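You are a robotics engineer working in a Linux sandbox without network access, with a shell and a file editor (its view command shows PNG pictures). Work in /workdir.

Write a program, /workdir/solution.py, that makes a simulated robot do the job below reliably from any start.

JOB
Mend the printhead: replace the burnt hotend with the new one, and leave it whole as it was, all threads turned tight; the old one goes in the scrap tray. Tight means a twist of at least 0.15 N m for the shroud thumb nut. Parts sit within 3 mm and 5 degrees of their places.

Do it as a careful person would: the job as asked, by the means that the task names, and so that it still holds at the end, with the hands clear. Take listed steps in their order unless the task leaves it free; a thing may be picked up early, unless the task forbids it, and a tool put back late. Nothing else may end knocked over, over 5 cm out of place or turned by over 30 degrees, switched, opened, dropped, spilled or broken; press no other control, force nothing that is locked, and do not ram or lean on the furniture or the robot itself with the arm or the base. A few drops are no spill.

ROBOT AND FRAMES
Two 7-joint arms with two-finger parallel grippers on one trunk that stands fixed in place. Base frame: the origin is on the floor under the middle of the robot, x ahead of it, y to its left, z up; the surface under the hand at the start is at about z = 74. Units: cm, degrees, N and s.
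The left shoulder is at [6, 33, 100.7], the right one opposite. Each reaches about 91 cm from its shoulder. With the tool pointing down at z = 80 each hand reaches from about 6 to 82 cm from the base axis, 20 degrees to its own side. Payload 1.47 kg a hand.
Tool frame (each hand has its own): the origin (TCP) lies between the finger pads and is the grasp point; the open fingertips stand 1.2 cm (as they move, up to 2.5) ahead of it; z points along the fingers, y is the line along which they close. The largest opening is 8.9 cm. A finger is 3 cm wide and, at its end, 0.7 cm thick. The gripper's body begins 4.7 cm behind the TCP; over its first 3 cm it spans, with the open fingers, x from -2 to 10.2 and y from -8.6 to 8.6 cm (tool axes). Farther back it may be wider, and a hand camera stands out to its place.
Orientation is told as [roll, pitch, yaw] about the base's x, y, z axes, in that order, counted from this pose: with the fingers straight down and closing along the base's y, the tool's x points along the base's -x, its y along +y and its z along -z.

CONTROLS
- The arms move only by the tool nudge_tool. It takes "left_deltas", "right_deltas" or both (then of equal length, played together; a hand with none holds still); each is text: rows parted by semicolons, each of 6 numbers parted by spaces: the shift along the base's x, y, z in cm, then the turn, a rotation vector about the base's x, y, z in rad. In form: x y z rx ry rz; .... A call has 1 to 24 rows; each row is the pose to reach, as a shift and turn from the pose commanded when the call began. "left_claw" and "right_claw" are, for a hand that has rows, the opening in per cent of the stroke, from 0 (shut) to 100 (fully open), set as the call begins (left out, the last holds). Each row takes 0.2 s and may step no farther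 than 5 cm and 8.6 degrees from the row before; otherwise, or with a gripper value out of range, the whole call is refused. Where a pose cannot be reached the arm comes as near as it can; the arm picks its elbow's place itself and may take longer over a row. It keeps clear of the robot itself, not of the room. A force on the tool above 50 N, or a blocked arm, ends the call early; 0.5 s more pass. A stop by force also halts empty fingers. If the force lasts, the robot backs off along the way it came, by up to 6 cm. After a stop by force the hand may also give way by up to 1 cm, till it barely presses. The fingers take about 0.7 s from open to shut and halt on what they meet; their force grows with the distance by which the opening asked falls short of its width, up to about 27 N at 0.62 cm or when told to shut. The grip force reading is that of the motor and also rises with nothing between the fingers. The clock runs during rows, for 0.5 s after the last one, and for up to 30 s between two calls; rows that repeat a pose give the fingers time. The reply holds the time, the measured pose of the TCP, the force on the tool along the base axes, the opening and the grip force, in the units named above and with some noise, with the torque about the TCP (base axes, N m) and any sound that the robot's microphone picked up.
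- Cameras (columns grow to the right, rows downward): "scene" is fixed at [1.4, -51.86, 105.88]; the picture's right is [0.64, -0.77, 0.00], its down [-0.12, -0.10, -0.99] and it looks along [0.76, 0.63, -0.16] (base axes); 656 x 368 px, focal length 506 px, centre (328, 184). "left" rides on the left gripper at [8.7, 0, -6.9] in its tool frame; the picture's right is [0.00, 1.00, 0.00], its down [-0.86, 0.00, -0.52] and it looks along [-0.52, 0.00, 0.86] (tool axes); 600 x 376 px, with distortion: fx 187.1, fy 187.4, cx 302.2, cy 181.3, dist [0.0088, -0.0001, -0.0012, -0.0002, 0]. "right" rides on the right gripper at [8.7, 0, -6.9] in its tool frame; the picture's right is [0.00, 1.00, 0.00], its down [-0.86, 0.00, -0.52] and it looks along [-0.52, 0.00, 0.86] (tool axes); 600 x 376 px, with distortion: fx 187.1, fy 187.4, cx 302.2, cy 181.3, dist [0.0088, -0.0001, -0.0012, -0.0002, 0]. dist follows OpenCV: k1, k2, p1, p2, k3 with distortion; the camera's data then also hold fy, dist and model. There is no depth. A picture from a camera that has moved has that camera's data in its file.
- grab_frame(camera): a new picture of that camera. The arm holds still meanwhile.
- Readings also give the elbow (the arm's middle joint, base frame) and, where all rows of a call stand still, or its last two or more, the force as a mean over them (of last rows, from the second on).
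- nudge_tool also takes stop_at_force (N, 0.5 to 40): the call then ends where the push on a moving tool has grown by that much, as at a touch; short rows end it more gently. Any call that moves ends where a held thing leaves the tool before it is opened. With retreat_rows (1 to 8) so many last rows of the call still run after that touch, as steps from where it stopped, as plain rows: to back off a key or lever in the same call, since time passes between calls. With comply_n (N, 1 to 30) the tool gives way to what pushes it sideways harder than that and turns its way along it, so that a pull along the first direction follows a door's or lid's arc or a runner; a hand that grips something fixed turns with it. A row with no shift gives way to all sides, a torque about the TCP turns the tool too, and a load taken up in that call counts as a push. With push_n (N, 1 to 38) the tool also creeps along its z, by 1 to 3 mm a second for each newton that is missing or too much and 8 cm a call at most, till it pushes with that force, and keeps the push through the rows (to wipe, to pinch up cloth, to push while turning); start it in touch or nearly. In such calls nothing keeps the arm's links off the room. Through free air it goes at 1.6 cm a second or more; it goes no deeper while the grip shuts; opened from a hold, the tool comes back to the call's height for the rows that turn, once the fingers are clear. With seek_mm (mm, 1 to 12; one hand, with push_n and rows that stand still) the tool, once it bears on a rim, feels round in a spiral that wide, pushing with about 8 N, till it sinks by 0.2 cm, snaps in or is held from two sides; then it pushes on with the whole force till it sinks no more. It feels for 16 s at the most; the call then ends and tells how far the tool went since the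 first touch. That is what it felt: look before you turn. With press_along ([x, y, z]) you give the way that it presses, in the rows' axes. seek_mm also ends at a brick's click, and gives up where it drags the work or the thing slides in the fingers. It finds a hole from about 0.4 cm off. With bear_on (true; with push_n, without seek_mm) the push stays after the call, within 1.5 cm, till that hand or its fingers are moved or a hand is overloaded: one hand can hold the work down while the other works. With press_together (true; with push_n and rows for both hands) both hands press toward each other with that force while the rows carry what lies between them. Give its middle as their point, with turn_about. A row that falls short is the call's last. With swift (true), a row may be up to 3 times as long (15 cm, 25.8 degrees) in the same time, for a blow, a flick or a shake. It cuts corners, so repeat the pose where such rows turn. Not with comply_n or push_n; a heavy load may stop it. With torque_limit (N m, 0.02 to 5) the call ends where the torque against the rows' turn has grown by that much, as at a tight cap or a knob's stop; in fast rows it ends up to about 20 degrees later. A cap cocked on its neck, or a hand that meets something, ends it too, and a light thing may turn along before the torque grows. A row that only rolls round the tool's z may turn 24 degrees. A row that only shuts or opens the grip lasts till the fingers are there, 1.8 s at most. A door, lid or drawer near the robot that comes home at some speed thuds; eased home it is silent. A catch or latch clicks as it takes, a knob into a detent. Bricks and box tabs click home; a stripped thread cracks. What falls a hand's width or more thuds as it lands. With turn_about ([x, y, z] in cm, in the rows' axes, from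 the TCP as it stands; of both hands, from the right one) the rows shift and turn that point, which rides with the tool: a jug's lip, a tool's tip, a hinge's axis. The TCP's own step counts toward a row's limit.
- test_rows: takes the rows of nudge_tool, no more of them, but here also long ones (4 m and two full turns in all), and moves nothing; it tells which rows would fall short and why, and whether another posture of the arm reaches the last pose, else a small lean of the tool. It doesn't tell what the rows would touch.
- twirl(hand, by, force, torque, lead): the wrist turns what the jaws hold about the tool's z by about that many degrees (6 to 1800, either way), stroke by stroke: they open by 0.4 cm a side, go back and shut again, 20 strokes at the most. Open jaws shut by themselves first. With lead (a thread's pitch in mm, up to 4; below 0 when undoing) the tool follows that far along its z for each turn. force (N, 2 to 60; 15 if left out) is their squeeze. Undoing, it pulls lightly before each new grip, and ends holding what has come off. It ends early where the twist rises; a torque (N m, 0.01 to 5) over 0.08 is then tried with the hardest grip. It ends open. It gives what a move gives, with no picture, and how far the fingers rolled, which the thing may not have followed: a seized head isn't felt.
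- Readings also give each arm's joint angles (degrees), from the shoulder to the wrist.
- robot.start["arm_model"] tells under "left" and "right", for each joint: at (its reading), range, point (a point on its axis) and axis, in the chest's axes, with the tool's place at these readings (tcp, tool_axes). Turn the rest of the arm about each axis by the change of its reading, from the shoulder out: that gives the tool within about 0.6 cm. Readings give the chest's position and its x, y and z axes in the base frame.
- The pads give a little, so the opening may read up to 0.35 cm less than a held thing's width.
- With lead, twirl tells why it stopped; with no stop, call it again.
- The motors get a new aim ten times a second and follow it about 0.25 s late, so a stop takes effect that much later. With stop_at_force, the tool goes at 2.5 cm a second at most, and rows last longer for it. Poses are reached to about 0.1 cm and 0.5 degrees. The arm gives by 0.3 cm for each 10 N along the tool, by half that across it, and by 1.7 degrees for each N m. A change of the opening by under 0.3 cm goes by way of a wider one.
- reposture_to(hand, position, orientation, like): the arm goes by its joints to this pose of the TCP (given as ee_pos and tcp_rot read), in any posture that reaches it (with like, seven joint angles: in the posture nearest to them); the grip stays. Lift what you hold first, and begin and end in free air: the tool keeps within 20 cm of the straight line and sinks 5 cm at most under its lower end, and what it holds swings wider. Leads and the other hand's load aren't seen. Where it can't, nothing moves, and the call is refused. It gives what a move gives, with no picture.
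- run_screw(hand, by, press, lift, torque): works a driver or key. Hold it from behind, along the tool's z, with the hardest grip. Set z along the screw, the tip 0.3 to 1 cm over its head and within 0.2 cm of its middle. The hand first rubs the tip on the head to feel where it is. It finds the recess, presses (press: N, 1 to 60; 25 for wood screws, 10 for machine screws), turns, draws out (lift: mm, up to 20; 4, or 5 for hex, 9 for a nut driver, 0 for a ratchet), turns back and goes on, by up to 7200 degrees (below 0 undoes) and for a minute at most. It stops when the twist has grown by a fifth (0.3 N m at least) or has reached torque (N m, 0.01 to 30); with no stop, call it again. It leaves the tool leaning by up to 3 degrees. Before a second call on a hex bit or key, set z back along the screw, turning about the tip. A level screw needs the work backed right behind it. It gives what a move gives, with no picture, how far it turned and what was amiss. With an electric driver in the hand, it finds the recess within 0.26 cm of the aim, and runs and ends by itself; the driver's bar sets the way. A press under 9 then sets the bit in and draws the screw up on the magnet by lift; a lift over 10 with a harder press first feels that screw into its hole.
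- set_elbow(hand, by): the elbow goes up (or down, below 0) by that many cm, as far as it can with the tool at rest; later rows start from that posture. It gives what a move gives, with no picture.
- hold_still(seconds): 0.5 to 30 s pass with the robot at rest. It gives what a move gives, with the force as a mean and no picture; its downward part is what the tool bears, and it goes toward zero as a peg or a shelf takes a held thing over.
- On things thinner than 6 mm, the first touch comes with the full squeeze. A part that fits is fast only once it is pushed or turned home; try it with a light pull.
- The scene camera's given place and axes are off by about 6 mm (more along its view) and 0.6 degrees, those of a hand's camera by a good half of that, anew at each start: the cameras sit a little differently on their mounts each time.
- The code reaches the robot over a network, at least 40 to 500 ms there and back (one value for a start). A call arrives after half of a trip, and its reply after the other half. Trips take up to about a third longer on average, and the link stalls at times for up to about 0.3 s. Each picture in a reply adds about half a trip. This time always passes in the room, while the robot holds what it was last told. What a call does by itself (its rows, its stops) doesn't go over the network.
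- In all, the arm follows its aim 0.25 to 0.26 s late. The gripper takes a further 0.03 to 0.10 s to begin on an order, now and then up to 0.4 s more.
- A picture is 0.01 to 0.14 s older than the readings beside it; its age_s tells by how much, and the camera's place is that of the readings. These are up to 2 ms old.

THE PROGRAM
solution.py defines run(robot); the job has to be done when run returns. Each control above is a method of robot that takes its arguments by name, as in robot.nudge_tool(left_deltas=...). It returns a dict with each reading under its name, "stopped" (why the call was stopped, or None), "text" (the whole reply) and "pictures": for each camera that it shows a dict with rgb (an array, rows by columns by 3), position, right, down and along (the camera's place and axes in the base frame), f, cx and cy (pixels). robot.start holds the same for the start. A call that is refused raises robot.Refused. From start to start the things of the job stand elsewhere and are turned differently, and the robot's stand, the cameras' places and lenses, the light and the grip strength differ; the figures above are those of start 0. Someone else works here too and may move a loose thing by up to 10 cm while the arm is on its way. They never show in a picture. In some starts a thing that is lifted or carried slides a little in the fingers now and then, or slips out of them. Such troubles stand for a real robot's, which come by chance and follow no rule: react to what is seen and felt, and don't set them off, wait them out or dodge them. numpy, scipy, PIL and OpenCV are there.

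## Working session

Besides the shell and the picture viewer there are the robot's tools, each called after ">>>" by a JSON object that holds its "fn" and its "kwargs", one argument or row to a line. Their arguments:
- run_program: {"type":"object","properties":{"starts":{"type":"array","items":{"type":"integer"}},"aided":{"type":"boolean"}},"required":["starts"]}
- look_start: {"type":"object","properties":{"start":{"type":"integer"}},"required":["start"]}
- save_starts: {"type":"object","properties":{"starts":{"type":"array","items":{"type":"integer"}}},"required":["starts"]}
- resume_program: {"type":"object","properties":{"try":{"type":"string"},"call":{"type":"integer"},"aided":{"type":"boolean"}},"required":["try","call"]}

Start 0 reads:
time: 0.0
left_ee_pos: [45.35, 18.9, 102.26]
left_tcp_rot: [0.0, 0.0, 0.0]
left_ft_force: [-0.3, -0.5, 0.1]
left_torque: [0.0, -0.01, 0.01]
left_gripper_width: 8.85
left_grasp_force: 0.0
left_joint angles: [75.6, -18.7, -49.1, 119.6, -14.6, 73.4, -147.7]
left_elbow: [8.14, 39.98, 129.41]
right_ee_pos: [42.76, -17.7, 105.98]
right_tcp_rot: [0.0, 0.0, 0.0]
right_ft_force: [0.2, 0.5, 0.2]
right_torque: [0.06, 0.01, 0.05]
right_gripper_width: 8.86
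right_grasp_force: 0.1
right_joint angles: [65.7, -20.3, -36.2, 117.7, -12.1, 79.2, -146.5]
right_elbow: [6.35, -39.87, 129.47]
chest position: [-0.02, 0.0, 100.7]
chest axes: [[1.0, 0.0004, 0.0], [-0.0004, 1.0, 0.0], [0.0, 0.0, 1.0]]
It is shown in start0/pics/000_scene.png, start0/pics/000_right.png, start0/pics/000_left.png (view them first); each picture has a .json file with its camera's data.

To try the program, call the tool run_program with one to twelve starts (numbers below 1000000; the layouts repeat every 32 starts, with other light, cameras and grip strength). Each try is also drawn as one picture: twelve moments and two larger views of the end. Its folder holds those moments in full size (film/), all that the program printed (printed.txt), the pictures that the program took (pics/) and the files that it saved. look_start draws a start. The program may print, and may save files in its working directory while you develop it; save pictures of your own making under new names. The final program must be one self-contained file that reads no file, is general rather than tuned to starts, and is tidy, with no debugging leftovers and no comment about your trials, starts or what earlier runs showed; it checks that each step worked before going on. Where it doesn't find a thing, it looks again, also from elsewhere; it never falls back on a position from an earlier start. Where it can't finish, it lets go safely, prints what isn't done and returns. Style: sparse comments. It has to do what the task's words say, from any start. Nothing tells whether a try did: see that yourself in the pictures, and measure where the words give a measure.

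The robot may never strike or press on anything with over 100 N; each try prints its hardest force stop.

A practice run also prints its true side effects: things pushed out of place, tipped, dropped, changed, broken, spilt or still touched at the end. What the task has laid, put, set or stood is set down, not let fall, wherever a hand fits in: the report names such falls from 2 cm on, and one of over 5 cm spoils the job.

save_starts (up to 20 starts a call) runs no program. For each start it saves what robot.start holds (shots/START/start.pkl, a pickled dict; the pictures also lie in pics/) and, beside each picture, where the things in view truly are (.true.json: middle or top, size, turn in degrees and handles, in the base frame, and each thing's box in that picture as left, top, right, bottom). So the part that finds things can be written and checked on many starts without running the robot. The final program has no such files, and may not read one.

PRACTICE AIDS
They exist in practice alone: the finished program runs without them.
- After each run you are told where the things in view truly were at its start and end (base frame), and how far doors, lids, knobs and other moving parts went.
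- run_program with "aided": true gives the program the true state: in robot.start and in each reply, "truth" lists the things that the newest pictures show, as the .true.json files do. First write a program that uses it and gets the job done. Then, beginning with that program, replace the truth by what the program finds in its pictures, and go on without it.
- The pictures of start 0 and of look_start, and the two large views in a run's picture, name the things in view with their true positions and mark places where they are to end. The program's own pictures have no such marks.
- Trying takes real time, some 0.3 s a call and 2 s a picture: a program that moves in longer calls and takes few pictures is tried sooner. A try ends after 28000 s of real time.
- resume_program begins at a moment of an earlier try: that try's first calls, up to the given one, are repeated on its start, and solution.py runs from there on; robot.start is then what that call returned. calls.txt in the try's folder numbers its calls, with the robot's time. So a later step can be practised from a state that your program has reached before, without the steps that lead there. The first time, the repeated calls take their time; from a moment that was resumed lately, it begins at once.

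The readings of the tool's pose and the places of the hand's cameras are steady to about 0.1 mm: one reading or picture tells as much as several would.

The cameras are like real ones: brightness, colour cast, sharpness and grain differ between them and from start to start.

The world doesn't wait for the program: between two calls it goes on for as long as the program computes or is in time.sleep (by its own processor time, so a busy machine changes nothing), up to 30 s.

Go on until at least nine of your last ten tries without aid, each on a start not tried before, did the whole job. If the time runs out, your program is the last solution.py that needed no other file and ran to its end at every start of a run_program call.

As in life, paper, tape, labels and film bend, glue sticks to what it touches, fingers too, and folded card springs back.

```bash
cd /workdir && ls -laR . | head -60 && cat start0/pics/*.json
```

```text
.:
total 16
drwxr-xr-x  4 agent agent 4096 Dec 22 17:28 .
drwxr-xr-x 22 root  root  4096 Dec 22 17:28 ..
drwxr-xr-x  2 agent agent 4096 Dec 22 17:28 pics
drwxr-xr-x  3 agent agent 4096 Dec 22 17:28 start0

./pics:
total 8
drwxr-xr-x 2 agent agent 4096 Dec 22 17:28 .
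drwxr-xr-x 4 agent agent 4096 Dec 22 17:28 ..

./start0:
total 12
drwxr-xr-x 3 agent agent 4096 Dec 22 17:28 .
drwxr-xr-x 4 agent agent 4096 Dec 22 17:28 ..
drwxr-xr-x 2 agent agent 4096 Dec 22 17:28 pics

./start0/pics:
total 892
drwxr-xr-x 2 agent agent   4096 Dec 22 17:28 .
drwxr-xr-x 3 agent agent   4096 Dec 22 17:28 ..
-rw-r--r-- 1 agent agent    275 Jan  1  1970 000_left.json
-rw-r--r-- 1 agent agent 291439 Jan  1  1970 000_left.png
-rw-r--r-- 1 agent agent    272 Jan  1  1970 000_right.json
-rw-r--r-- 1 agent agent 272437 Jan  1  1970 000_right.png
-rw-r--r-- 1 agent agent    194 Jan  1  1970 000_scene.json
-rw-r--r-- 1 agent agent 323361 Jan  1  1970 000_scene.png
{"position": [36.74, 18.91, 109.18], "right": [-0.0004, 1.0, -0.0005], "down": [0.8567, 0.0007, 0.5158], "along": [0.5158, -0.0002, -0.8567], "f": 187.1, "cx": 302.2, "cy": 181.3, "fy": 187.4, "dist": [0.0088, -0.0001, -0.0012, -0.0002, 0], "model": "radial", "age_s": 0.013}{"position": [34.05, -17.64, 112.89], "right": [-0.0006, 1.0, -0.0004], "down": [0.8568, 0.0008, 0.5157], "along": [0.5157, 0.0, -0.8568], "f": 187.1, "cx": 302.2, "cy": 181.3, "fy": 187.4, "dist": [0.0088, -0.0001, -0.0012, -0.0002, 0], "model": "radial", "age_s": 0.013}{"position": [1.4, -51.86, 105.88], "right": [0.6369, -0.7709, 0.0], "down": [-0.1247, -0.103, -0.9868], "along": [0.7608, 0.6285, -0.1617], "f": 505.5, "cx": 328.0, "cy": 184.0, "age_s": 0.095}
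```

View /workdir/start0/pics/000_scene.png

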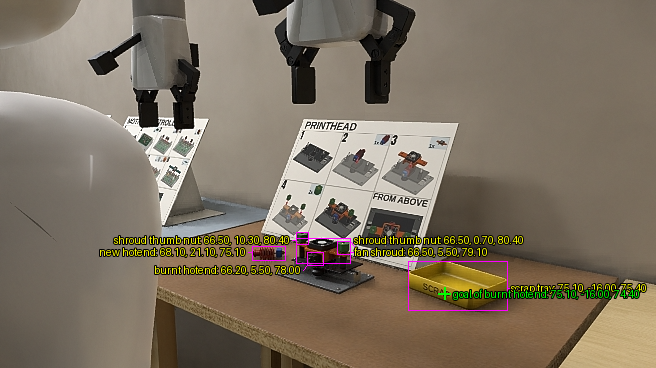

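View /workdir/start0/pics/000_right.png

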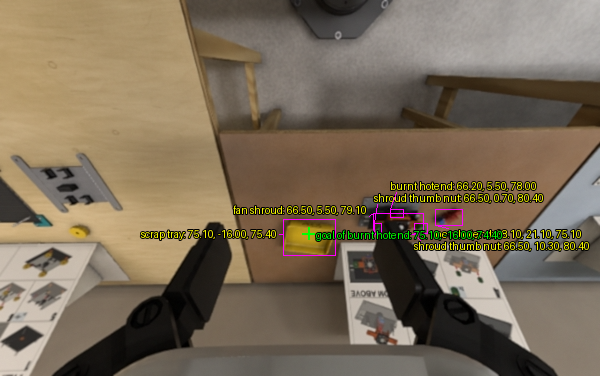

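View /workdir/start0/pics/000_left.png

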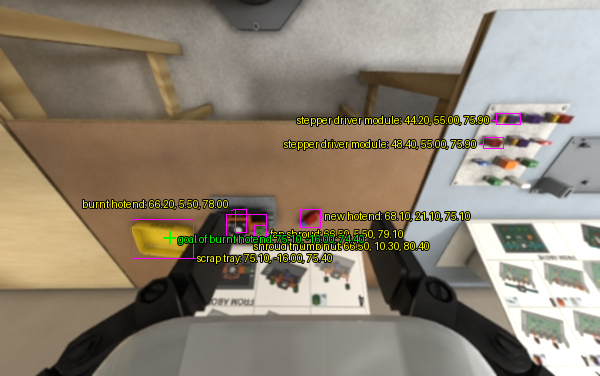

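>>> {"fn": "save_starts", "kwargs": {
  "starts": [0,1,2,3,4,5,6,7,8,9,10,11,12,13,14,15]
}}

```text
shots/0: start.pkl, pics/000_scene.true.json, pics/000_right.true.json, pics/000_left.true.json
shots/1: start.pkl, pics/000_scene.true.json, pics/000_right.true.json, pics/000_left.true.json
shots/2: start.pkl, pics/000_scene.true.json, pics/000_right.true.json, pics/000_left.true.json
shots/3: start.pkl, pics/000_scene.true.json, pics/000_right.true.json, pics/000_left.true.json
shots/4: start.pkl, pics/000_scene.true.json, pics/000_right.true.json, pics/000_left.true.json
shots/5: start.pkl, pics/000_scene.true.json, pics/000_right.true.json, pics/000_left.true.json
shots/6: start.pkl, pics/000_scene.true.json, pics/000_right.true.json, pics/000_left.true.json
shots/7: start.pkl, pics/000_scene.true.json, pics/000_right.true.json, pics/000_left.true.json
shots/8: start.pkl, pics/000_scene.true.json, pics/000_right.true.json, pics/000_left.true.json
shots/9: start.pkl, pics/000_scene.true.json, pics/000_right.true.json, pics/000_left.true.json
shots/10: start.pkl, pics/000_scene.true.json, pics/000_right.true.json, pics/000_left.true.json
shots/11: start.pkl, pics/000_scene.true.json, pics/000_right.true.json, pics/000_left.true.json
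shots/12: start.pkl, pics/000_scene.true.json, pics/000_right.true.json, pics/000_left.true.json
shots/13: start.pkl, pics/000_scene.true.json, pics/000_right.true.json, pics/000_left.true.json
shots/14: start.pkl, pics/000_scene.true.json, pics/000_right.true.json, pics/000_left.true.json
shots/15: start.pkl, pics/000_scene.true.json, pics/000_right.true.json, pics/000_left.true.json
```

```bash
cd /workdir && nproc && free -g && python3 -c "import sys,numpy,scipy,cv2,PIL;print(sys.version,numpy.__version__,scipy.__version__,cv2.__version__)"; pip list 2>/dev/null | head -50
```

```text
2
               total        used        free      shared  buff/cache   available
Mem:               3           0           3           0           0           3
Swap:              0           0           0
3.13.15 (main, Aug  5 2026, 12:25:43) [GCC 15.3.0] 2.3.5 1.16.1 4.12.0
```

>>> {"fn": "save_starts", "kwargs": {
  "starts": [16,17,18,19,20,21,22,23,24,25,26,27,28,29,30,31]
}}

```text
shots/16: start.pkl, pics/000_scene.true.json, pics/000_right.true.json, pics/000_left.true.json
shots/17: start.pkl, pics/000_scene.true.json, pics/000_right.true.json, pics/000_left.true.json
shots/18: start.pkl, pics/000_scene.true.json, pics/000_right.true.json, pics/000_left.true.json
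shots/19: start.pkl, pics/000_scene.true.json, pics/000_right.true.json, pics/000_left.true.json
shots/20: start.pkl, pics/000_scene.true.json, pics/000_right.true.json, pics/000_left.true.json
shots/21: start.pkl, pics/000_scene.true.json, pics/000_right.true.json, pics/000_left.true.json
shots/22: start.pkl, pics/000_scene.true.json, pics/000_right.true.json, pics/000_left.true.json
shots/23: start.pkl, pics/000_scene.true.json, pics/000_right.true.json, pics/000_left.true.json
shots/24: start.pkl, pics/000_scene.true.json, pics/000_right.true.json, pics/000_left.true.json
shots/25: start.pkl, pics/000_scene.true.json, pics/000_right.true.json, pics/000_left.true.json
shots/26: start.pkl, pics/000_scene.true.json, pics/000_right.true.json, pics/000_left.true.json
shots/27: start.pkl, pics/000_scene.true.json, pics/000_right.true.json, pics/000_left.true.json
shots/28: start.pkl, pics/000_scene.true.json, pics/000_right.true.json, pics/000_left.true.json
shots/29: start.pkl, pics/000_scene.true.json, pics/000_right.true.json, pics/000_left.true.json
shots/30: start.pkl, pics/000_scene.true.json, pics/000_right.true.json, pics/000_left.true.json
shots/31: start.pkl, pics/000_scene.true.json, pics/000_right.true.json, pics/000_left.true.json
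```

```bash
cd /workdir && ls -R shots/0; cat shots/0/pics/000_scene.true.json; echo; cat shots/0/pics/000_left.true.json; python3 -c "
import pickle
s=pickle.load(open('shots/0/start.pkl','rb'))
for k,v in s.items():
    if k=='pictures':
        for c,p in v.items(): print(c,{a:(b if a!='rgb' else b.shape) for a,b in p.items()})
    else: print(k,':',v)
"
```

```text
shots/0:
pics
start.pkl

shots/0/pics:
000_left.json
000_left.png
000_left.true.json
000_right.json
000_right.png
000_right.true.json
000_scene.json
000_scene.png
000_scene.true.json
{"time_s": 0.0, "things": [{"name": "new hotend", "centre": [68.1, 21.1, 75.1], "size": [2.2, 6.4, 2.2], "yaw": 43.0, "tilt": 0, "foot_top_z": [74.0, 76.2], "box": [252, 246, 285, 260]}, {"name": "fan shroud", "centre": [66.5, 5.5, 79.1], "size": [11.4, 4.6, 2.8], "yaw": -90.0, "tilt": 0, "foot_top_z": [77.7, 80.5], "box": [296, 238, 350, 263]}, {"name": "shroud thumb nut", "centre": [66.5, 10.3, 80.4], "size": [2.2, 2.2, 1.7], "yaw": -90.0, "tilt": 0, "foot_top_z": [79.5, 81.2], "box": [296, 232, 308, 244]}, {"name": "shroud thumb nut", "centre": [66.5, 0.7, 80.4], "size": [2.2, 2.2, 1.7], "yaw": -90.0, "tilt": 0, "foot_top_z": [79.5, 81.2], "box": [337, 241, 350, 254]}, {"name": "burnt hotend", "centre": [66.2, 5.5, 78.0], "size": [2.2, 6.4, 2.2], "yaw": -90.0, "tilt": 0, "foot_top_z": [76.9, 79.1], "box": [307, 252, 323, 265]}, {"name": "scrap", "top": [75.1, -16.0, 74.4], "size": [12.4, 9.4], "yaw": -101.0}, {"name": "stepper driver module", "centre": [48.4, 55.0, 75.9], "size": [2.0, 1.5, 2.3], "yaw": 90.0, "tilt": 0, "foot_top_z": [74.7, 77.0]}, {"name": "stepper driver module", "centre": [44.2, 55.0, 75.9], "size": [2.0, 1.5, 2.3], "yaw": -90.0, "tilt": 0, "foot_top_z": [74.7, 77.0]}, {"name": "scrap tray", "centre":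 [75.1, -16.0, 75.4], "size": [13.0, 10.0, 2.8], "yaw": -101.0, "tilt": 0, "foot_top_z": [74.0, 76.8], "box": [408, 261, 507, 310]}]}
{"time_s": 0.0, "things": [{"name": "new hotend", "centre": [68.1, 21.1, 75.1], "size": [2.2, 6.4, 2.2], "yaw": 43.0, "tilt": 0, "foot_top_z": [74.0, 76.2], "box": [300, 209, 320, 227]}, {"name": "fan shroud", "centre": [66.5, 5.5, 79.1], "size": [11.4, 4.6, 2.8], "yaw": -90.0, "tilt": 0, "foot_top_z": [77.7, 80.5], "box": [226, 214, 266, 237]}, {"name": "shroud thumb nut", "centre": [66.5, 10.3, 80.4], "size": [2.2, 2.2, 1.7], "yaw": -90.0, "tilt": 0, "foot_top_z": [79.5, 81.2], "box": [254, 225, 266, 236]}, {"name": "shroud thumb nut", "centre": [66.5, 0.7, 80.4], "size": [2.2, 2.2, 1.7], "yaw": -90.0, "tilt": 0, "foot_top_z": [79.5, 81.2]}, {"name": "burnt hotend", "centre": [66.2, 5.5, 78.0], "size": [2.2, 6.4, 2.2], "yaw": -90.0, "tilt": 0, "foot_top_z": [76.9, 79.1], "box": [235, 209, 246, 232]}, {"name": "scrap", "top": [75.1, -16.0, 74.4], "size": [12.4, 9.4], "yaw": -101.0}, {"name": "stepper driver module", "centre": [48.4, 55.0, 75.9], "size": [2.0, 1.5, 2.3], "yaw": 90.0, "tilt": 0, "foot_top_z": [74.7, 77.0], "box": [483, 137, 503, 148]}, {"name": "stepper driver module", "centre": [44.2, 55.0, 75.9], "size": [2.0, 1.5, 2.3], "yaw": -90.0, "tilt": 0, "foot_top_z": [74.7, 77.0], "box": [496, 113, 520, 124]}, {"name": "scrap tray", "centre": [75.1, -16.0, 75.4], "size": [13.0, 10.0, 2.8], "yaw": -101.0, "tilt": 0, "foot_top_z": [74.0, 76.8], "box": [131, 219, 193, 258]}]}stopped : None
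text : time: 0.0
left_ee_pos: [45.35, 18.9, 102.26]
left_tcp_rot: [0.0, 0.0, 0.0]
left_ft_force: [-0.3, -0.5, 0.1]
left_torque: [0.0, -0.01, 0.01]
left_gripper_width: 8.85
left_grasp_force: 0.0
left_joint angles: [75.6, -18.7, -49.1, 119.6, -14.6, 73.4, -147.7]
left_elbow: [8.14, 39.98, 129.41]
right_ee_pos: [42.76, -17.7, 105.98]
right_tcp_rot: [0.0, 0.0, 0.0]
right_ft_force: [0.2, 0.5, 0.2]
right_torque: [0.06, 0.01, 0.05]
right_gripper_width: 8.86
right_grasp_force: 0.1
right_joint angles: [65.7, -20.3, -36.2, 117.7, -12.1, 79.2, -146.5]
right_elbow: [6.35, -39.87, 129.47]
chest position: [-0.02, 0.0, 100.7]
chest axes: [[1.0, 0.0004, 0.0], [-0.0004, 1.0, 0.0], [0.0, 0.0, 1.0]]
time : 0.0
left_ee_pos : [45.35, 18.9, 102.26]
left_tcp_rot : [0.0, 0.0, 0.0]
left_ft_force : [-0.3, -0.5, 0.1]
left_torque : [0.0, -0.01, 0.01]
left_gripper_width : 8.85
left_grasp_force : 0.0
left_joint angles : [75.6, -18.7, -49.1, 119.6, -14.6, 73.4, -147.7]
left_elbow : [8.14, 39.98, 129.41]
right_ee_pos : [42.76, -17.7, 105.98]
right_tcp_rot : [0.0, 0.0, 0.0]
right_ft_force : [0.2, 0.5, 0.2]
right_torque : [0.06, 0.01, 0.05]
right_gripper_width : 8.86
right_grasp_force : 0.1
right_joint angles : [65.7, -20.3, -36.2, 117.7, -12.1, 79.2, -146.5]
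right_elbow : [6.35, -39.87, 129.47]
chest position : [-0.02, 0.0, 100.7]
chest axes : [[1.0, 0.0004, 0.0], [-0.0004, 1.0, 0.0], [0.0, 0.0, 1.0]]
scene {'position': array([  1.4 , -51.86, 105.88]), 'right': array([ 0.6369, -0.7709,  0.    ]), 'down': array([-0.1247, -0.103 , -0.9868]), 'along': array([ 0.7608,  0.6285, -0.1617]), 'f': 505.5, 'cx': 328.0, 'cy': 184.0, 'age_s': 0.095, 'rgb': (368, 656, 3)}
right {'position': array([ 34.05, -17.64, 112.89]), 'right': array([-6.e-04,  1.e+00, -4.e-04]), 'down': array([8.568e-01, 8.000e-04, 5.157e-01]), 'along': array([ 0.5157,  0.    , -0.8568]), 'f': 187.1, 'cx': 302.2, 'cy': 181.3, 'fy': 187.4, 'dist': array([ 0.0088, -0.0001, -0.0012, -0.0002,  0.    ]), 'model': 'radial', 'age_s': 0.013, 'rgb': (376, 600, 3)}
left {'position': array([ 36.74,  18.91, 109.18]), 'right': array([-4.e-04,  1.e+00, -5.e-04]), 'down': array([8.567e-01, 7.000e-04, 5.158e-01]), 'along': array([ 5.158e-01, -2.000e-04, -8.567e-01]), 'f': 187.1, 'cx': 302.2, 'cy': 181.3, 'fy': 187.4, 'dist': array([ 0.0088, -0.0001, -0.0012, -0.0002,  0.    ]), 'model': 'radial', 'age_s': 0.013, 'rgb': (376, 600, 3)}
arm_model : {'left': {'at': [75.56, -18.68, -49.15, 119.64, -14.64, 73.36, -147.75], 'range': [[-175.0, 175.0], [-116.0, 118.0], [-175.0, 175.0], [-3.0, 181.0], [-175.0, 175.0], [-95.0, 178.0], [-175.0, 175.0]], 'point': [[6.0, 33.0, 0.0], [6.0, 33.0, 0.0], [3.66, 42.09, 27.76], [8.32, 39.93, 28.86], [38.93, 22.94, 26.23], [38.93, 22.94, 26.23], [45.36, 18.88, 16.53]], 'axis': [[0.0, 0.0, -1.0], [0.9684, 0.2493, 0.0], [0.0799, -0.3102, -0.9473], [0.4548, 0.857, -0.2423], [-0.8104, 0.5111, 0.2864], [0.5334, 0.8459, -0.0001], [0.0001, 0.0001, 1.0]], 'slides': [False, False, False, False, False, False, False], 'tcp': [45.36, 18.88, 1.55], 'tool_axes': [[-1.0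, -0.0003, 0.0001], [-0.0003, 1.0, -0.0001], [-0.0001, -0.0001, -1.0]]}, 'right': {'at': [65.71, -20.32, -36.25, 117.71, -12.06, 79.15, -146.52], 'range': [[-175.0, 175.0], [-116.0, 118.0], [-175.0, 175.0], [-3.0, 181.0], [-175.0, 175.0], [-95.0, 178.0], [-175.0, 175.0]], 'point': [[6.0, -33.0, 0.0], [6.0, -33.0, 0.0], [1.82, -42.27, 27.48], [6.28, -39.93, 28.95], [36.41, -21.93, 29.95], [36.41, -21.93, 29.95], [42.75, -17.73, 20.25]], 'axis': [[0.0, 0.0, 1.0], [-0.9115, 0.4113, 0.0], [-0.1428, -0.3165, 0.9378], [-0.507, 0.8371, 0.2053], [0.819, 0.5422, -0.1881], [-0.552, 0.8338, 0.0], [0.0001, 0.0001, -1.0]], 'slides': [False, False, False, False, False, False, False], 'tcp': [42.75, -17.73, 5.27], 'tool_axes': [[-1.0, -0.0004, -0.0001], [-0.0004, 1.0, 0.0001], [0.0001, 0.0001, -1.0]]}}
```

```bash
cd /workdir && cat > summ.py <<'E'
import json,pickle
for i in range(32):
    d={}
    for c in ['scene','left','right']:
        for t in json.load(open(f'shots/{i}/pics/000_{c}.true.json'))['things']:
            d[(t['name'],tuple(t.get('centre',t.get('top'))))]=t
    s=pickle.load(open(f'shots/{i}/start.pkl','rb'))
    print(i,s['left_ee_pos'],s['right_ee_pos'],s['left_tcp_rot'],s['chest position'])
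    for k,t in sorted(d.items()):
        if k[0]=='scrap':continue
        if any(w in k[0] for w in['hotend','shroud','scrap']): print('    ',k,t['size'],t['yaw'],t.get('tilt'),t.get('foot_top_z'))
    print('     others:',sorted(set(k[0] for k in d if not any(w in k[0] for w in['hotend','shroud','scrap']))))
E
python3 summ.py
```

```text
0 [45.35, 18.9, 102.26] [42.76, -17.7, 105.98] [0.0, 0.0, 0.0] [-0.02, 0.0, 100.7]
     ('burnt hotend', (66.2, 5.5, 78.0)) [2.2, 6.4, 2.2] -90.0 0 [76.9, 79.1]
     ('fan shroud', (66.5, 5.5, 79.1)) [11.4, 4.6, 2.8] -90.0 0 [77.7, 80.5]
     ('new hotend', (68.1, 21.1, 75.1)) [2.2, 6.4, 2.2] 43.0 0 [74.0, 76.2]
     ('scrap tray', (75.1, -16.0, 75.4)) [13.0, 10.0, 2.8] -101.0 0 [74.0, 76.8]
     ('shroud thumb nut', (66.5, 0.7, 80.4)) [2.2, 2.2, 1.7] -90.0 0 [79.5, 81.2]
     ('shroud thumb nut', (66.5, 10.3, 80.4)) [2.2, 2.2, 1.7] -90.0 0 [79.5, 81.2]
     others: ['stepper driver module']
1 [41.96, 19.54, 107.53] [42.65, -17.93, 101.33] [0.0, 0.0, 0.0] [-0.02, 0.01, 100.69]
     ('burnt hotend', (66.2, 10.5, 78.0)) [2.2, 6.4, 2.2] -90.0 0 [76.9, 79.1]
     ('fan shroud', (66.5, 10.5, 79.1)) [11.4, 4.6, 2.8] -90.0 0 [77.7, 80.5]
     ('new hotend', (60.5, -6.7, 75.1)) [2.2, 6.4, 2.2] 175.0 0 [74.0, 76.2]
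     ('scrap tray', (76.6, -12.4, 75.4)) [13.0, 10.0, 2.8] -91.0 0 [74.0, 76.8]
     ('shroud thumb nut', (66.5, 5.7, 80.4)) [2.2, 2.2, 1.7] -90.0 0 [79.5, 81.2]
     ('shroud thumb nut', (66.5, 15.3, 80.4)) [2.2, 2.2, 1.7] -90.0 0 [79.5, 81.2]
     others: []
2 [33.87, 19.63, 111.29] [38.0, -9.52, 107.74] [0.0, 0.0, 0.0] [0.01, -0.0, 100.69]
     ('burnt hotend', (66.2, 10.5, 78.0)) [2.2, 6.4, 2.2] -90.0 0 [76.9, 79.1]
     ('fan shroud', (66.5, 10.5, 79.1)) [11.4, 4.6, 2.8] -90.0 0 [77.7, 80.5]
     ('new hotend', (58.0, 1.0, 75.1)) [2.2, 6.4, 2.2] 20.0 0 [74.0, 76.2]
     ('scrap tray', (62.5, -15.6, 75.4)) [13.0, 10.0, 2.8] -106.0 0 [74.0, 76.8]
     ('shroud thumb nut', (66.5, 5.7, 80.4)) [2.2, 2.2, 1.7] -90.0 0 [79.5, 81.2]
     ('shroud thumb nut', (66.5, 15.3, 80.4)) [2.2, 2.2, 1.7] -90.0 0 [79.5, 81.2]
     others: []
3 [34.48, 18.6, 110.55] [38.45, -7.38, 107.57] [0.0, 0.0, 0.0] [-0.01, -0.0, 100.7]
     ('burnt hotend', (71.2, 15.5, 78.0)) [2.2, 6.4, 2.2] -90.0 0 [76.9, 79.1]
     ('fan shroud', (71.5, 15.5, 79.1)) [11.4, 4.6, 2.8] -90.0 0 [77.7, 80.5]
     ('new hotend', (56.2, -9.7, 75.1)) [2.2, 6.4, 2.2] -150.0 0 [74.0, 76.2]
     ('shroud thumb nut', (71.5, 10.7, 80.4)) [2.2, 2.2, 1.7] -90.0 0 [79.5, 81.2]
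     ('shroud thumb nut', (71.5, 20.3, 80.4)) [2.2, 2.2, 1.7] -90.0 0 [79.5, 81.2]
     others: []
4 [44.14, 27.58, 108.53] [43.34, -16.27, 106.03] [0.0, 0.0, 0.0] [-0.01, 0.01, 100.71]
     ('burnt hotend', (71.2, 15.5, 78.0)) [2.2, 6.4, 2.2] -90.0 0 [76.9, 79.1]
     ('fan shroud', (71.5, 15.5, 79.1)) [11.4, 4.6, 2.8] -90.0 0 [77.7, 80.5]
     ('new hotend', (57.9, -6.4, 75.1)) [2.2, 6.4, 2.2] 38.0 0 [74.0, 76.2]
     ('scrap tray', (73.2, -10.2, 75.4)) [13.0, 10.0, 2.8] -78.0 0 [74.0, 76.8]
     ('shroud thumb nut', (71.5, 10.7, 80.4)) [2.2, 2.2, 1.7] -90.0 0 [79.5, 81.2]
     ('shroud thumb nut', (71.5, 20.3, 80.4)) [2.2, 2.2, 1.7] -90.0 0 [79.5, 81.2]
     others: []
5 [38.67, 25.44, 106.17] [36.99, -12.87, 109.42] [0.0, 0.0, 0.0] [0.01, 0.02, 100.71]
     ('burnt hotend', (71.2, 15.5, 78.0)) [2.2, 6.4, 2.2] -90.0 0 [76.9, 79.1]
     ('fan shroud', (71.5, 15.5, 79.1)) [11.4, 4.6, 2.8] -90.0 0 [77.7, 80.5]
     ('new hotend', (59.5, -8.5, 75.1)) [2.2, 6.4, 2.2] 30.0 0 [74.0, 76.2]
     ('shroud thumb nut', (71.5, 10.7, 80.4)) [2.2, 2.2, 1.7] -90.0 0 [79.5, 81.2]
     ('shroud thumb nut', (71.5, 20.3, 80.4)) [2.2, 2.2, 1.7] -90.0 0 [79.5, 81.2]
     others: []
6 [37.86, 10.02, 107.45] [48.42, -31.33, 101.04] [0.0, 0.0, 0.0] [-0.02, 0.02, 100.72]
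     ('burnt hotend', (66.2, 0.5, 78.0)) [2.2, 6.4, 2.2] -90.0 0 [76.9, 79.1]
     ('fan shroud', (66.5, 0.5, 79.1)) [11.4, 4.6, 2.8] -90.0 0 [77.7, 80.5]
     ('new hotend', (56.5, -19.3, 75.1)) [2.2, 6.4, 2.2] 137.0 0 [74.0, 76.2]
     ('scrap tray', (75.2, -23.7, 75.4)) [13.0, 10.0, 2.8] -111.0 0 [74.0, 76.8]
     ('shroud thumb nut', (66.5, -4.3, 80.4)) [2.2, 2.2, 1.7] -90.0 0 [79.5, 81.2]
     ('shroud thumb nut', (66.5, 5.3, 80.4)) [2.2, 2.2, 1.7] -90.0 0 [79.5, 81.2]
     others: []
7 [43.2, 16.58, 107.0] [43.0, -17.11, 102.95] [0.0, 0.0, 0.0] [-0.0, 0.0, 100.7]
     ('burnt hotend', (66.2, 10.5, 78.0)) [2.2, 6.4, 2.2] -90.0 0 [76.9, 79.1]
     ('fan shroud', (66.5, 10.5, 79.1)) [11.4, 4.6, 2.8] -90.0 0 [77.7, 80.5]
     ('new hotend', (61.9, -16.8, 75.1)) [2.2, 6.4, 2.2] -42.0 0 [74.0, 76.2]
     ('shroud thumb nut', (66.5, 5.7, 80.4)) [2.2, 2.2, 1.7] -90.0 0 [79.5, 81.2]
     ('shroud thumb nut', (66.5, 15.3, 80.4)) [2.2, 2.2, 1.7] -90.0 0 [79.5, 81.2]
     others: []
8 [40.82, 21.81, 107.96] [44.84, -11.44, 101.43] [0.0, 0.0, 0.0] [0.0, -0.01, 100.7]
     ('burnt hotend', (66.2, 15.5, 78.0)) [2.2, 6.4, 2.2] -90.0 0 [76.9, 79.1]
     ('fan shroud', (66.5, 15.5, 79.1)) [11.4, 4.6, 2.8] -90.0 0 [77.7, 80.5]
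     ('new hotend', (70.5, 6.6, 75.2)) [2.2, 6.4, 2.2] -169.0 4 [73.9, 76.5]
     ('scrap tray', (65.5, -5.5, 75.4)) [13.0, 10.0, 2.8] -88.0 0 [74.0, 76.8]
     ('shroud thumb nut', (66.5, 10.7, 80.4)) [2.2, 2.2, 1.7] -90.0 0 [79.5, 81.2]
     ('shroud thumb nut', (66.5, 20.3, 80.4)) [2.2, 2.2, 1.7] -90.0 0 [79.5, 81.2]
     others: []
9 [42.23, 18.87, 103.4] [37.32, -11.82, 107.32] [0.0, 0.0, 0.0] [0.0, -0.0, 100.7]
     ('burnt hotend', (66.2, 5.5, 78.0)) [2.2, 6.4, 2.2] -90.0 0 [76.9, 79.1]
     ('fan shroud', (66.5, 5.5, 79.1)) [11.4, 4.6, 2.8] -90.0 0 [77.7, 80.5]
     ('new hotend', (60.5, -6.0, 75.1)) [2.2, 6.4, 2.2] 22.0 0 [74.0, 76.2]
     ('scrap tray', (60.9, -23.3, 75.4)) [13.0, 10.0, 2.8] -28.0 0 [74.0, 76.8]
     ('shroud thumb nut', (66.5, 0.7, 80.4)) [2.2, 2.2, 1.7] -90.0 0 [79.5, 81.2]
     ('shroud thumb nut', (66.5, 10.3, 80.4)) [2.2, 2.2, 1.7] -90.0 0 [79.5, 81.2]
     others: []
10 [35.75, 29.44, 110.76] [38.58, -6.82, 108.84] [0.0, 0.0, 0.0] [-0.01, -0.01, 100.69]
     ('burnt hotend', (71.2, 20.5, 78.0)) [2.2, 6.4, 2.2] -90.0 0 [76.9, 79.1]
     ('fan shroud', (71.5, 20.5, 79.1)) [11.4, 4.6, 2.8] -90.0 0 [77.7, 80.5]
     ('new hotend', (70.7, 34.6, 75.1)) [2.2, 6.4, 2.2] 62.0 0 [74.0, 76.2]
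     ('scrap tray', (67.3, -0.9, 75.4)) [13.0, 10.0, 2.8] -43.0 0 [74.0, 76.8]
     ('shroud thumb nut', (71.5, 15.7, 80.4)) [2.2, 2.2, 1.7] -90.0 0 [79.5, 81.2]
     ('shroud thumb nut', (71.5, 25.3, 80.4)) [2.2, 2.2, 1.7] -90.0 0 [79.5, 81.2]
     others: []
11 [45.94, 22.57, 103.6] [42.6, -18.11, 104.91] [0.0, 0.0, 0.1] [-0.01, 0.03, 100.69]
     ('burnt hotend', (66.2, 10.5, 78.0)) [2.2, 6.4, 2.2] -90.0 0 [76.9, 79.1]
     ('fan shroud', (66.5, 10.5, 79.1)) [11.4, 4.6, 2.8] -90.0 0 [77.7, 80.5]
     ('new hotend', (61.5, -15.3, 75.1)) [2.2, 6.4, 2.2] 1.0 0 [74.0, 76.2]
     ('shroud thumb nut', (66.5, 5.7, 80.4)) [2.2, 2.2, 1.7] -90.0 0 [79.5, 81.2]
     ('shroud thumb nut', (66.5, 15.3, 80.4)) [2.2, 2.2, 1.7] -90.0 0 [79.5, 81.2]
     others: ['leaflet']
12 [38.84, 25.14, 110.33] [37.75, -10.45, 108.77] [0.0, -0.1, 0.1] [0.0, 0.0, 100.7]
     ('burnt hotend', (66.2, 10.5, 78.0)) [2.2, 6.4, 2.2] -90.0 0 [76.9, 79.1]
     ('fan shroud', (66.5, 10.5, 79.1)) [11.4, 4.6, 2.8] -90.0 0 [77.7, 80.5]
     ('new hotend', (61.0, 24.5, 75.1)) [2.2, 6.4, 2.2] -146.0 0 [74.0, 76.2]
     ('scrap tray', (61.5, -8.0, 75.4)) [13.0, 10.0, 2.8] 170.0 0 [74.0, 76.8]
     ('shroud thumb nut', (66.5, 5.7, 80.4)) [2.2, 2.2, 1.7] -90.0 0 [79.5, 81.2]
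     ('shroud thumb nut', (66.5, 15.3, 80.4)) [2.2, 2.2, 1.7] -90.0 0 [79.5, 81.2]
     others: []
13 [41.12, 21.19, 105.28] [40.91, -21.6, 109.58] [0.0, 0.0, 0.0] [0.01, 0.01, 100.68]
     ('burnt hotend', (66.2, 5.5, 78.0)) [2.2, 6.4, 2.2] -90.0 0 [76.9, 79.1]
     ('fan shroud', (66.5, 5.5, 79.1)) [11.4, 4.6, 2.8] -90.0 0 [77.7, 80.5]
     ('new hotend', (60.4, -8.1, 75.1)) [2.2, 6.4, 2.2] 0.0 0 [74.0, 76.2]
     ('shroud thumb nut', (66.5, 0.7, 80.4)) [2.2, 2.2, 1.7] -90.0 0 [79.5, 81.2]
     ('shroud thumb nut', (66.5, 10.3, 80.4)) [2.2, 2.2, 1.7] -90.0 0 [79.5, 81.2]
     others: ['stepper driver module']
14 [46.53, 31.15, 104.91] [37.49, -11.28, 110.62] [0.0, 0.0, 0.0] [-0.01, -0.02, 100.72]
     ('burnt hotend', (66.2, 10.5, 78.0)) [2.2, 6.4, 2.2] -90.0 0 [76.9, 79.1]
     ('fan shroud', (66.5, 10.5, 79.1)) [11.4, 4.6, 2.8] -90.0 0 [77.7, 80.5]
     ('new hotend', (63.8, 24.7, 75.1)) [2.2, 6.4, 2.2] -160.0 0 [74.0, 76.2]
     ('shroud thumb nut', (66.5, 5.7, 80.4)) [2.2, 2.2, 1.7] -90.0 0 [79.5, 81.2]
     ('shroud thumb nut', (66.5, 15.3, 80.4)) [2.2, 2.2, 1.7] -90.0 0 [79.5, 81.2]
     others: ['bed relay', 'flat fuse', 'stepper driver module']
15 [35.24, 17.07, 109.68] [41.65, -20.18, 107.06] [0.0, 0.0, 0.0] [-0.01, -0.01, 100.7]
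     ('burnt hotend', (66.2, 5.5, 78.0)) [2.2, 6.4, 2.2] -90.0 0 [76.9, 79.1]
     ('fan shroud', (66.5, 5.5, 79.1)) [11.4, 4.6, 2.8] -90.0 0 [77.7, 80.5]
     ('new hotend', (52.8, -1.4, 75.1)) [2.2, 6.4, 2.2] 108.0 0 [74.0, 76.2]
     ('scrap tray', (64.4, -13.8, 75.4)) [13.0, 10.0, 2.8] -81.0 0 [74.0, 76.8]
     ('shroud thumb nut', (66.5, 0.7, 80.4)) [2.2, 2.2, 1.7] -90.0 0 [79.5, 81.2]
     ('shroud thumb nut', (66.5, 10.3, 80.4)) [2.2, 2.2, 1.7] -90.0 0 [79.5, 81.2]
     others: []
16 [38.9, 25.04, 104.9] [44.42, -12.95, 104.91] [0.0, -0.1, 0.1] [0.0, 0.01, 100.72]
     ('burnt hotend', (66.2, 15.5, 78.0)) [2.2, 6.4, 2.2] -90.0 0 [76.9, 79.1]
     ('fan shroud', (66.5, 15.5, 79.1)) [11.4, 4.6, 2.8] -90.0 0 [77.7, 80.5]
     ('new hotend', (57.4, 27.3, 75.1)) [2.2, 6.4, 2.2] -114.0 0 [74.0, 76.2]
     ('scrap tray', (57.6, -7.9, 75.4)) [13.0, 10.0, 2.8] 114.0 0 [74.0, 76.8]
     ('shroud thumb nut', (66.5, 10.7, 80.4)) [2.2, 2.2, 1.7] -90.0 0 [79.5, 81.2]
     ('shroud thumb nut', (66.5, 20.3, 80.4)) [2.2, 2.2, 1.7] -90.0 0 [79.5, 81.2]
     others: []
17 [42.68, 17.84, 105.44] [42.8, -17.69, 104.35] [0.0, 0.0, 0.0] [-0.01, -0.02, 100.69]
     ('burnt hotend', (66.2, 0.5, 78.0)) [2.2, 6.4, 2.2] -90.0 0 [76.9, 79.1]
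     ('fan shroud', (66.5, 0.5, 79.1)) [11.4, 4.6, 2.8] -90.0 0 [77.7, 80.5]
     ('new hotend', (57.0, -3.5, 75.1)) [2.2, 6.4, 2.2] 41.0 0 [74.0, 76.2]
     ('scrap tray', (62.1, -18.3, 75.4)) [13.0, 10.0, 2.8] -40.0 0 [74.0, 76.8]
     ('shroud thumb nut', (66.5, -4.3, 80.4)) [2.2, 2.2, 1.7] -90.0 0 [79.5, 81.2]
     ('shroud thumb nut', (66.5, 5.3, 80.4)) [2.2, 2.2, 1.7] -90.0 0 [79.5, 81.2]
     others: ['flat fuse', 'stepper driver module']
18 [43.57, 15.6, 106.61] [39.45, -24.15, 107.03] [0.0, 0.0, 0.0] [-0.01, -0.0, 100.7]
     ('burnt hotend', (66.2, 0.5, 78.0)) [2.2, 6.4, 2.2] -90.0 0 [76.9, 79.1]
     ('fan shroud', (66.5, 0.5, 79.1)) [11.4, 4.6, 2.8] -90.0 0 [77.7, 80.5]
     ('new hotend', (58.6, -18.0, 75.1)) [2.2, 6.4, 2.2] -102.0 0 [74.0, 76.2]
     ('shroud thumb nut', (66.5, -4.3, 80.4)) [2.2, 2.2, 1.7] -90.0 0 [79.5, 81.2]
     ('shroud thumb nut', (66.5, 5.3, 80.4)) [2.2, 2.2, 1.7] -90.0 0 [79.5, 81.2]
     others: []
19 [41.15, 21.21, 104.05] [45.18, -9.99, 105.1] [0.0, -0.1, 0.0] [0.01, -0.01, 100.69]
     ('burnt hotend', (66.2, 10.5, 78.0)) [2.2, 6.4, 2.2] -90.0 0 [76.9, 79.1]
     ('fan shroud', (66.5, 10.5, 79.1)) [11.4, 4.6, 2.8] -90.0 0 [77.7, 80.5]
     ('new hotend', (52.0, 9.5, 75.1)) [2.2, 6.4, 2.2] 144.0 0 [74.0, 76.2]
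     ('scrap tray', (61.9, -14.5, 75.4)) [13.0, 10.0, 2.8] -69.0 0 [74.0, 76.8]
     ('shroud thumb nut', (66.5, 5.7, 80.4)) [2.2, 2.2, 1.7] -90.0 0 [79.5, 81.2]
     ('shroud thumb nut', (66.5, 15.3, 80.4)) [2.2, 2.2, 1.7] -90.0 0 [79.5, 81.2]
     others: []
20 [41.58, 39.0, 101.57] [46.2, -2.6, 106.47] [0.0, 0.0, 0.0] [0.01, -0.01, 100.69]
     ('burnt hotend', (71.2, 20.5, 78.0)) [2.2, 6.4, 2.2] -90.0 0 [76.9, 79.1]
     ('fan shroud', (71.5, 20.5, 79.1)) [11.4, 4.6, 2.8] -90.0 0 [77.7, 80.5]
     ('new hotend', (60.0, 26.9, 75.1)) [2.2, 6.4, 2.2] -157.0 0 [74.0, 76.2]
     ('scrap tray', (64.8, 1.3, 75.4)) [13.0, 10.0, 2.8] -59.0 0 [74.0, 76.8]
     ('shroud thumb nut', (71.5, 15.7, 80.4)) [2.2, 2.2, 1.7] -90.0 0 [79.5, 81.2]
     ('shroud thumb nut', (71.5, 25.3, 80.4)) [2.2, 2.2, 1.7] -90.0 0 [79.5, 81.2]
     others: ['flat fuse', 'stepper driver module']
21 [41.32, 20.87, 108.58] [43.04, -17.04, 105.36] [0.0, 0.0, 0.0] [0.02, 0.01, 100.69]
     ('burnt hotend', (66.2, 10.5, 78.0)) [2.2, 6.4, 2.2] -90.0 0 [76.9, 79.1]
     ('fan shroud', (66.5, 10.5, 79.1)) [11.4, 4.6, 2.8] -90.0 0 [77.7, 80.5]
     ('new hotend', (70.3, 0.5, 75.2)) [2.2, 6.4, 2.2] 19.0 3 [73.9, 76.4]
     ('scrap tray', (75.4, -13.9, 75.4)) [13.0, 10.0, 2.8] -115.0 0 [74.0, 76.8]
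     ('shroud thumb nut', (66.5, 5.7, 80.4)) [2.2, 2.2, 1.7] -90.0 0 [79.5, 81.2]
     ('shroud thumb nut', (66.5, 15.3, 80.4)) [2.2, 2.2, 1.7] -90.0 0 [79.5, 81.2]
     others: []
22 [39.46, 24.19, 107.91] [37.26, -12.05, 107.62] [0.0, 0.0, 0.0] [-0.01, 0.0, 100.72]
     ('burnt hotend', (66.2, 10.5, 78.0)) [2.2, 6.4, 2.2] -90.0 0 [76.9, 79.1]
     ('fan shroud', (66.5, 10.5, 79.1)) [11.4, 4.6, 2.8] -90.0 0 [77.7, 80.5]
     ('new hotend', (62.5, -5.3, 75.1)) [2.2, 6.4, 2.2] -98.0 0 [74.0, 76.2]
     ('shroud thumb nut', (66.5, 5.7, 80.4)) [2.2, 2.2, 1.7] -90.0 0 [79.5, 81.2]
     ('shroud thumb nut', (66.5, 15.3, 80.4)) [2.2, 2.2, 1.7] -90.0 0 [79.5, 81.2]
     others: []
23 [45.65, 21.68, 106.16] [43.88, -14.71, 104.72] [0.0, 0.0, 0.1] [-0.0, 0.01, 100.71]
     ('burnt hotend', (66.2, 10.5, 78.0)) [2.2, 6.4, 2.2] -90.0 0 [76.9, 79.1]
     ('fan shroud', (66.5, 10.5, 79.1)) [11.4, 4.6, 2.8] -90.0 0 [77.7, 80.5]
     ('new hotend', (55.5, 4.9, 75.1)) [2.2, 6.4, 2.2] -92.0 0 [74.0, 76.2]
     ('scrap tray', (60.3, -14.4, 75.4)) [13.0, 10.0, 2.8] -39.0 0 [74.0, 76.8]
     ('shroud thumb nut', (66.5, 5.7, 80.4)) [2.2, 2.2, 1.7] -90.0 0 [79.5, 81.2]
     ('shroud thumb nut', (66.5, 15.3, 80.4)) [2.2, 2.2, 1.7] -90.0 0 [79.5, 81.2]
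     others: []
24 [33.78, 19.83, 111.15] [38.97, -3.82, 107.67] [0.0, 0.0, 0.1] [-0.01, -0.01, 100.72]
     ('burnt hotend', (71.2, 20.5, 78.0)) [2.2, 6.4, 2.2] -90.0 0 [76.9, 79.1]
     ('fan shroud', (71.5, 20.5, 79.1)) [11.4, 4.6, 2.8] -90.0 0 [77.7, 80.5]
     ('new hotend', (59.7, -1.7, 75.1)) [2.2, 6.4, 2.2] -30.0 0 [74.0, 76.2]
     ('shroud thumb nut', (71.5, 15.7, 80.4)) [2.2, 2.2, 1.7] -90.0 0 [79.5, 81.2]
     ('shroud thumb nut', (71.5, 25.3, 80.4)) [2.2, 2.2, 1.7] -90.0 0 [79.5, 81.2]
     others: []
25 [40.06, 23.19, 110.56] [44.81, -11.53, 102.3] [0.0, -0.1, 0.0] [0.01, 0.0, 100.7]
     ('burnt hotend', (71.2, 20.5, 78.0)) [2.2, 6.4, 2.2] -90.0 0 [76.9, 79.1]
     ('fan shroud', (71.5, 20.5, 79.1)) [11.4, 4.6, 2.8] -90.0 0 [77.7, 80.5]
     ('new hotend', (58.4, -4.6, 75.1)) [2.2, 6.4, 2.2] -65.0 0 [74.0, 76.2]
     ('scrap tray', (77.4, -1.8, 75.4)) [13.0, 10.0, 2.8] -128.0 0 [74.0, 76.8]
     ('shroud thumb nut', (71.5, 15.7, 80.4)) [2.2, 2.2, 1.7] -90.0 0 [79.5, 81.2]
     ('shroud thumb nut', (71.5, 25.3, 80.4)) [2.2, 2.2, 1.7] -90.0 0 [79.5, 81.2]
     others: []
26 [47.55, 43.43, 106.9] [46.28, -1.27, 108.74] [0.0, 0.0, 0.0] [0.01, -0.0, 100.7]
     ('burnt hotend', (71.2, 20.5, 78.0)) [2.2, 6.4, 2.2] -90.0 0 [76.9, 79.1]
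     ('fan shroud', (71.5, 20.5, 79.1)) [11.4, 4.6, 2.8] -90.0 0 [77.7, 80.5]
     ('new hotend', (63.7, 33.2, 75.1)) [2.2, 6.4, 2.2] 53.0 0 [74.0, 76.2]
     ('scrap tray', (63.6, 1.6, 75.4)) [13.0, 10.0, 2.8] 153.0 0 [74.0, 76.8]
     ('shroud thumb nut', (71.5, 15.7, 80.4)) [2.2, 2.2, 1.7] -90.0 0 [79.5, 81.2]
     ('shroud thumb nut', (71.5, 25.3, 80.4)) [2.2, 2.2, 1.7] -90.0 0 [79.5, 81.2]
     others: ['bed relay', 'flat fuse', 'stepper driver module']
27 [38.83, 25.13, 106.83] [37.99, -9.43, 107.27] [0.0, -0.1, 0.0] [0.0, -0.02, 100.7]
     ('burnt hotend', (66.2, 10.5, 78.0)) [2.2, 6.4, 2.2] -90.0 0 [76.9, 79.1]
     ('fan shroud', (66.5, 10.5, 79.1)) [11.4, 4.6, 2.8] -90.0 0 [77.7, 80.5]
     ('new hotend', (65.0, 24.8, 75.1)) [2.2, 6.4, 2.2] 12.0 0 [74.0, 76.2]
     ('shroud thumb nut', (66.5, 5.7, 80.4)) [2.2, 2.2, 1.7] -90.0 0 [79.5, 81.2]
     ('shroud thumb nut', (66.5, 15.3, 80.4)) [2.2, 2.2, 1.7] -90.0 0 [79.5, 81.2]
     others: []
28 [34.71, 18.15, 110.8] [37.9, -9.88, 109.77] [0.0, 0.0, 0.0] [-0.01, 0.01, 100.7]
     ('burnt hotend', (66.2, 15.5, 78.0)) [2.2, 6.4, 2.2] -90.0 0 [76.9, 79.1]
     ('fan shroud', (66.5, 15.5, 79.1)) [11.4, 4.6, 2.8] -90.0 0 [77.7, 80.5]
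     ('new hotend', (56.6, 4.9, 75.1)) [2.2, 6.4, 2.2] -137.0 0 [74.0, 76.2]
     ('shroud thumb nut', (66.5, 10.7, 80.4)) [2.2, 2.2, 1.7] -90.0 0 [79.5, 81.2]
     ('shroud thumb nut', (66.5, 20.3, 80.4)) [2.2, 2.2, 1.7] -90.0 0 [79.5, 81.2]
     others: []
29 [42.19, 18.99, 106.38] [44.03, -14.2, 105.98] [0.0, 0.0, 0.0] [0.01, 0.0, 100.7]
     ('burnt hotend', (66.2, 5.5, 78.0)) [2.2, 6.4, 2.2] -90.0 0 [76.9, 79.1]
     ('fan shroud', (66.5, 5.5, 79.1)) [11.4, 4.6, 2.8] -90.0 0 [77.7, 80.5]
     ('new hotend', (49.0, -14.3, 75.1)) [2.2, 6.4, 2.2] -179.0 0 [74.0, 76.2]
     ('scrap tray', (61.4, -11.5, 75.4)) [13.0, 10.0, 2.8] 82.0 0 [74.0, 76.8]
     ('shroud thumb nut', (66.5, 0.7, 80.4)) [2.2, 2.2, 1.7] -90.0 0 [79.5, 81.2]
     ('shroud thumb nut', (66.5, 10.3, 80.4)) [2.2, 2.2, 1.7] -90.0 0 [79.5, 81.2]
     others: []
30 [40.25, 36.1, 107.64] [45.14, -10.19, 100.98] [0.0, 0.0, 0.1] [-0.0, 0.01, 100.7]
     ('burnt hotend', (66.2, 20.5, 78.0)) [2.2, 6.4, 2.2] -90.0 0 [76.9, 79.1]
     ('fan shroud', (66.5, 20.5, 79.1)) [11.4, 4.6, 2.8] -90.0 0 [77.7, 80.5]
     ('new hotend', (63.8, 33.5, 75.1)) [2.2, 6.4, 2.2] 50.0 0 [74.0, 76.2]
     ('scrap tray', (78.9, -2.8, 75.4)) [13.0, 10.0, 2.8] -70.0 0 [74.0, 76.8]
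     ('shroud thumb nut', (66.5, 15.7, 80.4)) [2.2, 2.2, 1.7] -90.0 0 [79.5, 81.2]
     ('shroud thumb nut', (66.5, 25.3, 80.4)) [2.2, 2.2, 1.7] -90.0 0 [79.5, 81.2]
     others: []
31 [43.04, 17.0, 103.42] [43.16, -16.7, 102.61] [0.0, 0.0, 0.0] [0.01, -0.0, 100.71]
     ('burnt hotend', (66.2, 5.5, 78.0)) [2.2, 6.4, 2.2] -90.0 0 [76.9, 79.1]
     ('fan shroud', (66.5, 5.5, 79.1)) [11.4, 4.6, 2.8] -90.0 0 [77.7, 80.5]
     ('new hotend', (74.7, 5.3, 75.1)) [2.2, 6.4, 2.2] 146.0 0 [74.0, 76.2]
     ('scrap tray', (57.5, -17.2, 75.4)) [13.0, 10.0, 2.8] -76.0 0 [74.0, 76.8]
     ('shroud thumb nut', (66.5, 0.7, 80.4)) [2.2, 2.2, 1.7] -90.0 0 [79.5, 81.2]
     ('shroud thumb nut', (66.5, 10.3, 80.4)) [2.2, 2.2, 1.7] -90.0 0 [79.5, 81.2]
     others: []
```

```bash
cd /workdir && mkdir -p v && python3 -c "
from PIL import Image
import pickle
for part in range(2):
    W=Image.new('RGB',(656*3,368*4))
    for j in range(12):
        i=part*12+j
        s=pickle.load(open(f'shots/{i}/start.pkl','rb'))
        W.paste(Image.fromarray(s['pictures']['scene']['rgb']),(656*(j%3),368*(j//3)))
    W.save(f'v/scenes{part}.png')
s=pickle.load(open(f'shots/0/start.pkl','rb'))
Image.fromarray(s['pictures']['scene']['rgb']).crop((240,110,520,320)).resize((1400,1050),Image.LANCZOS).save('v/a.png')
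"
```

```text
(no output)
```

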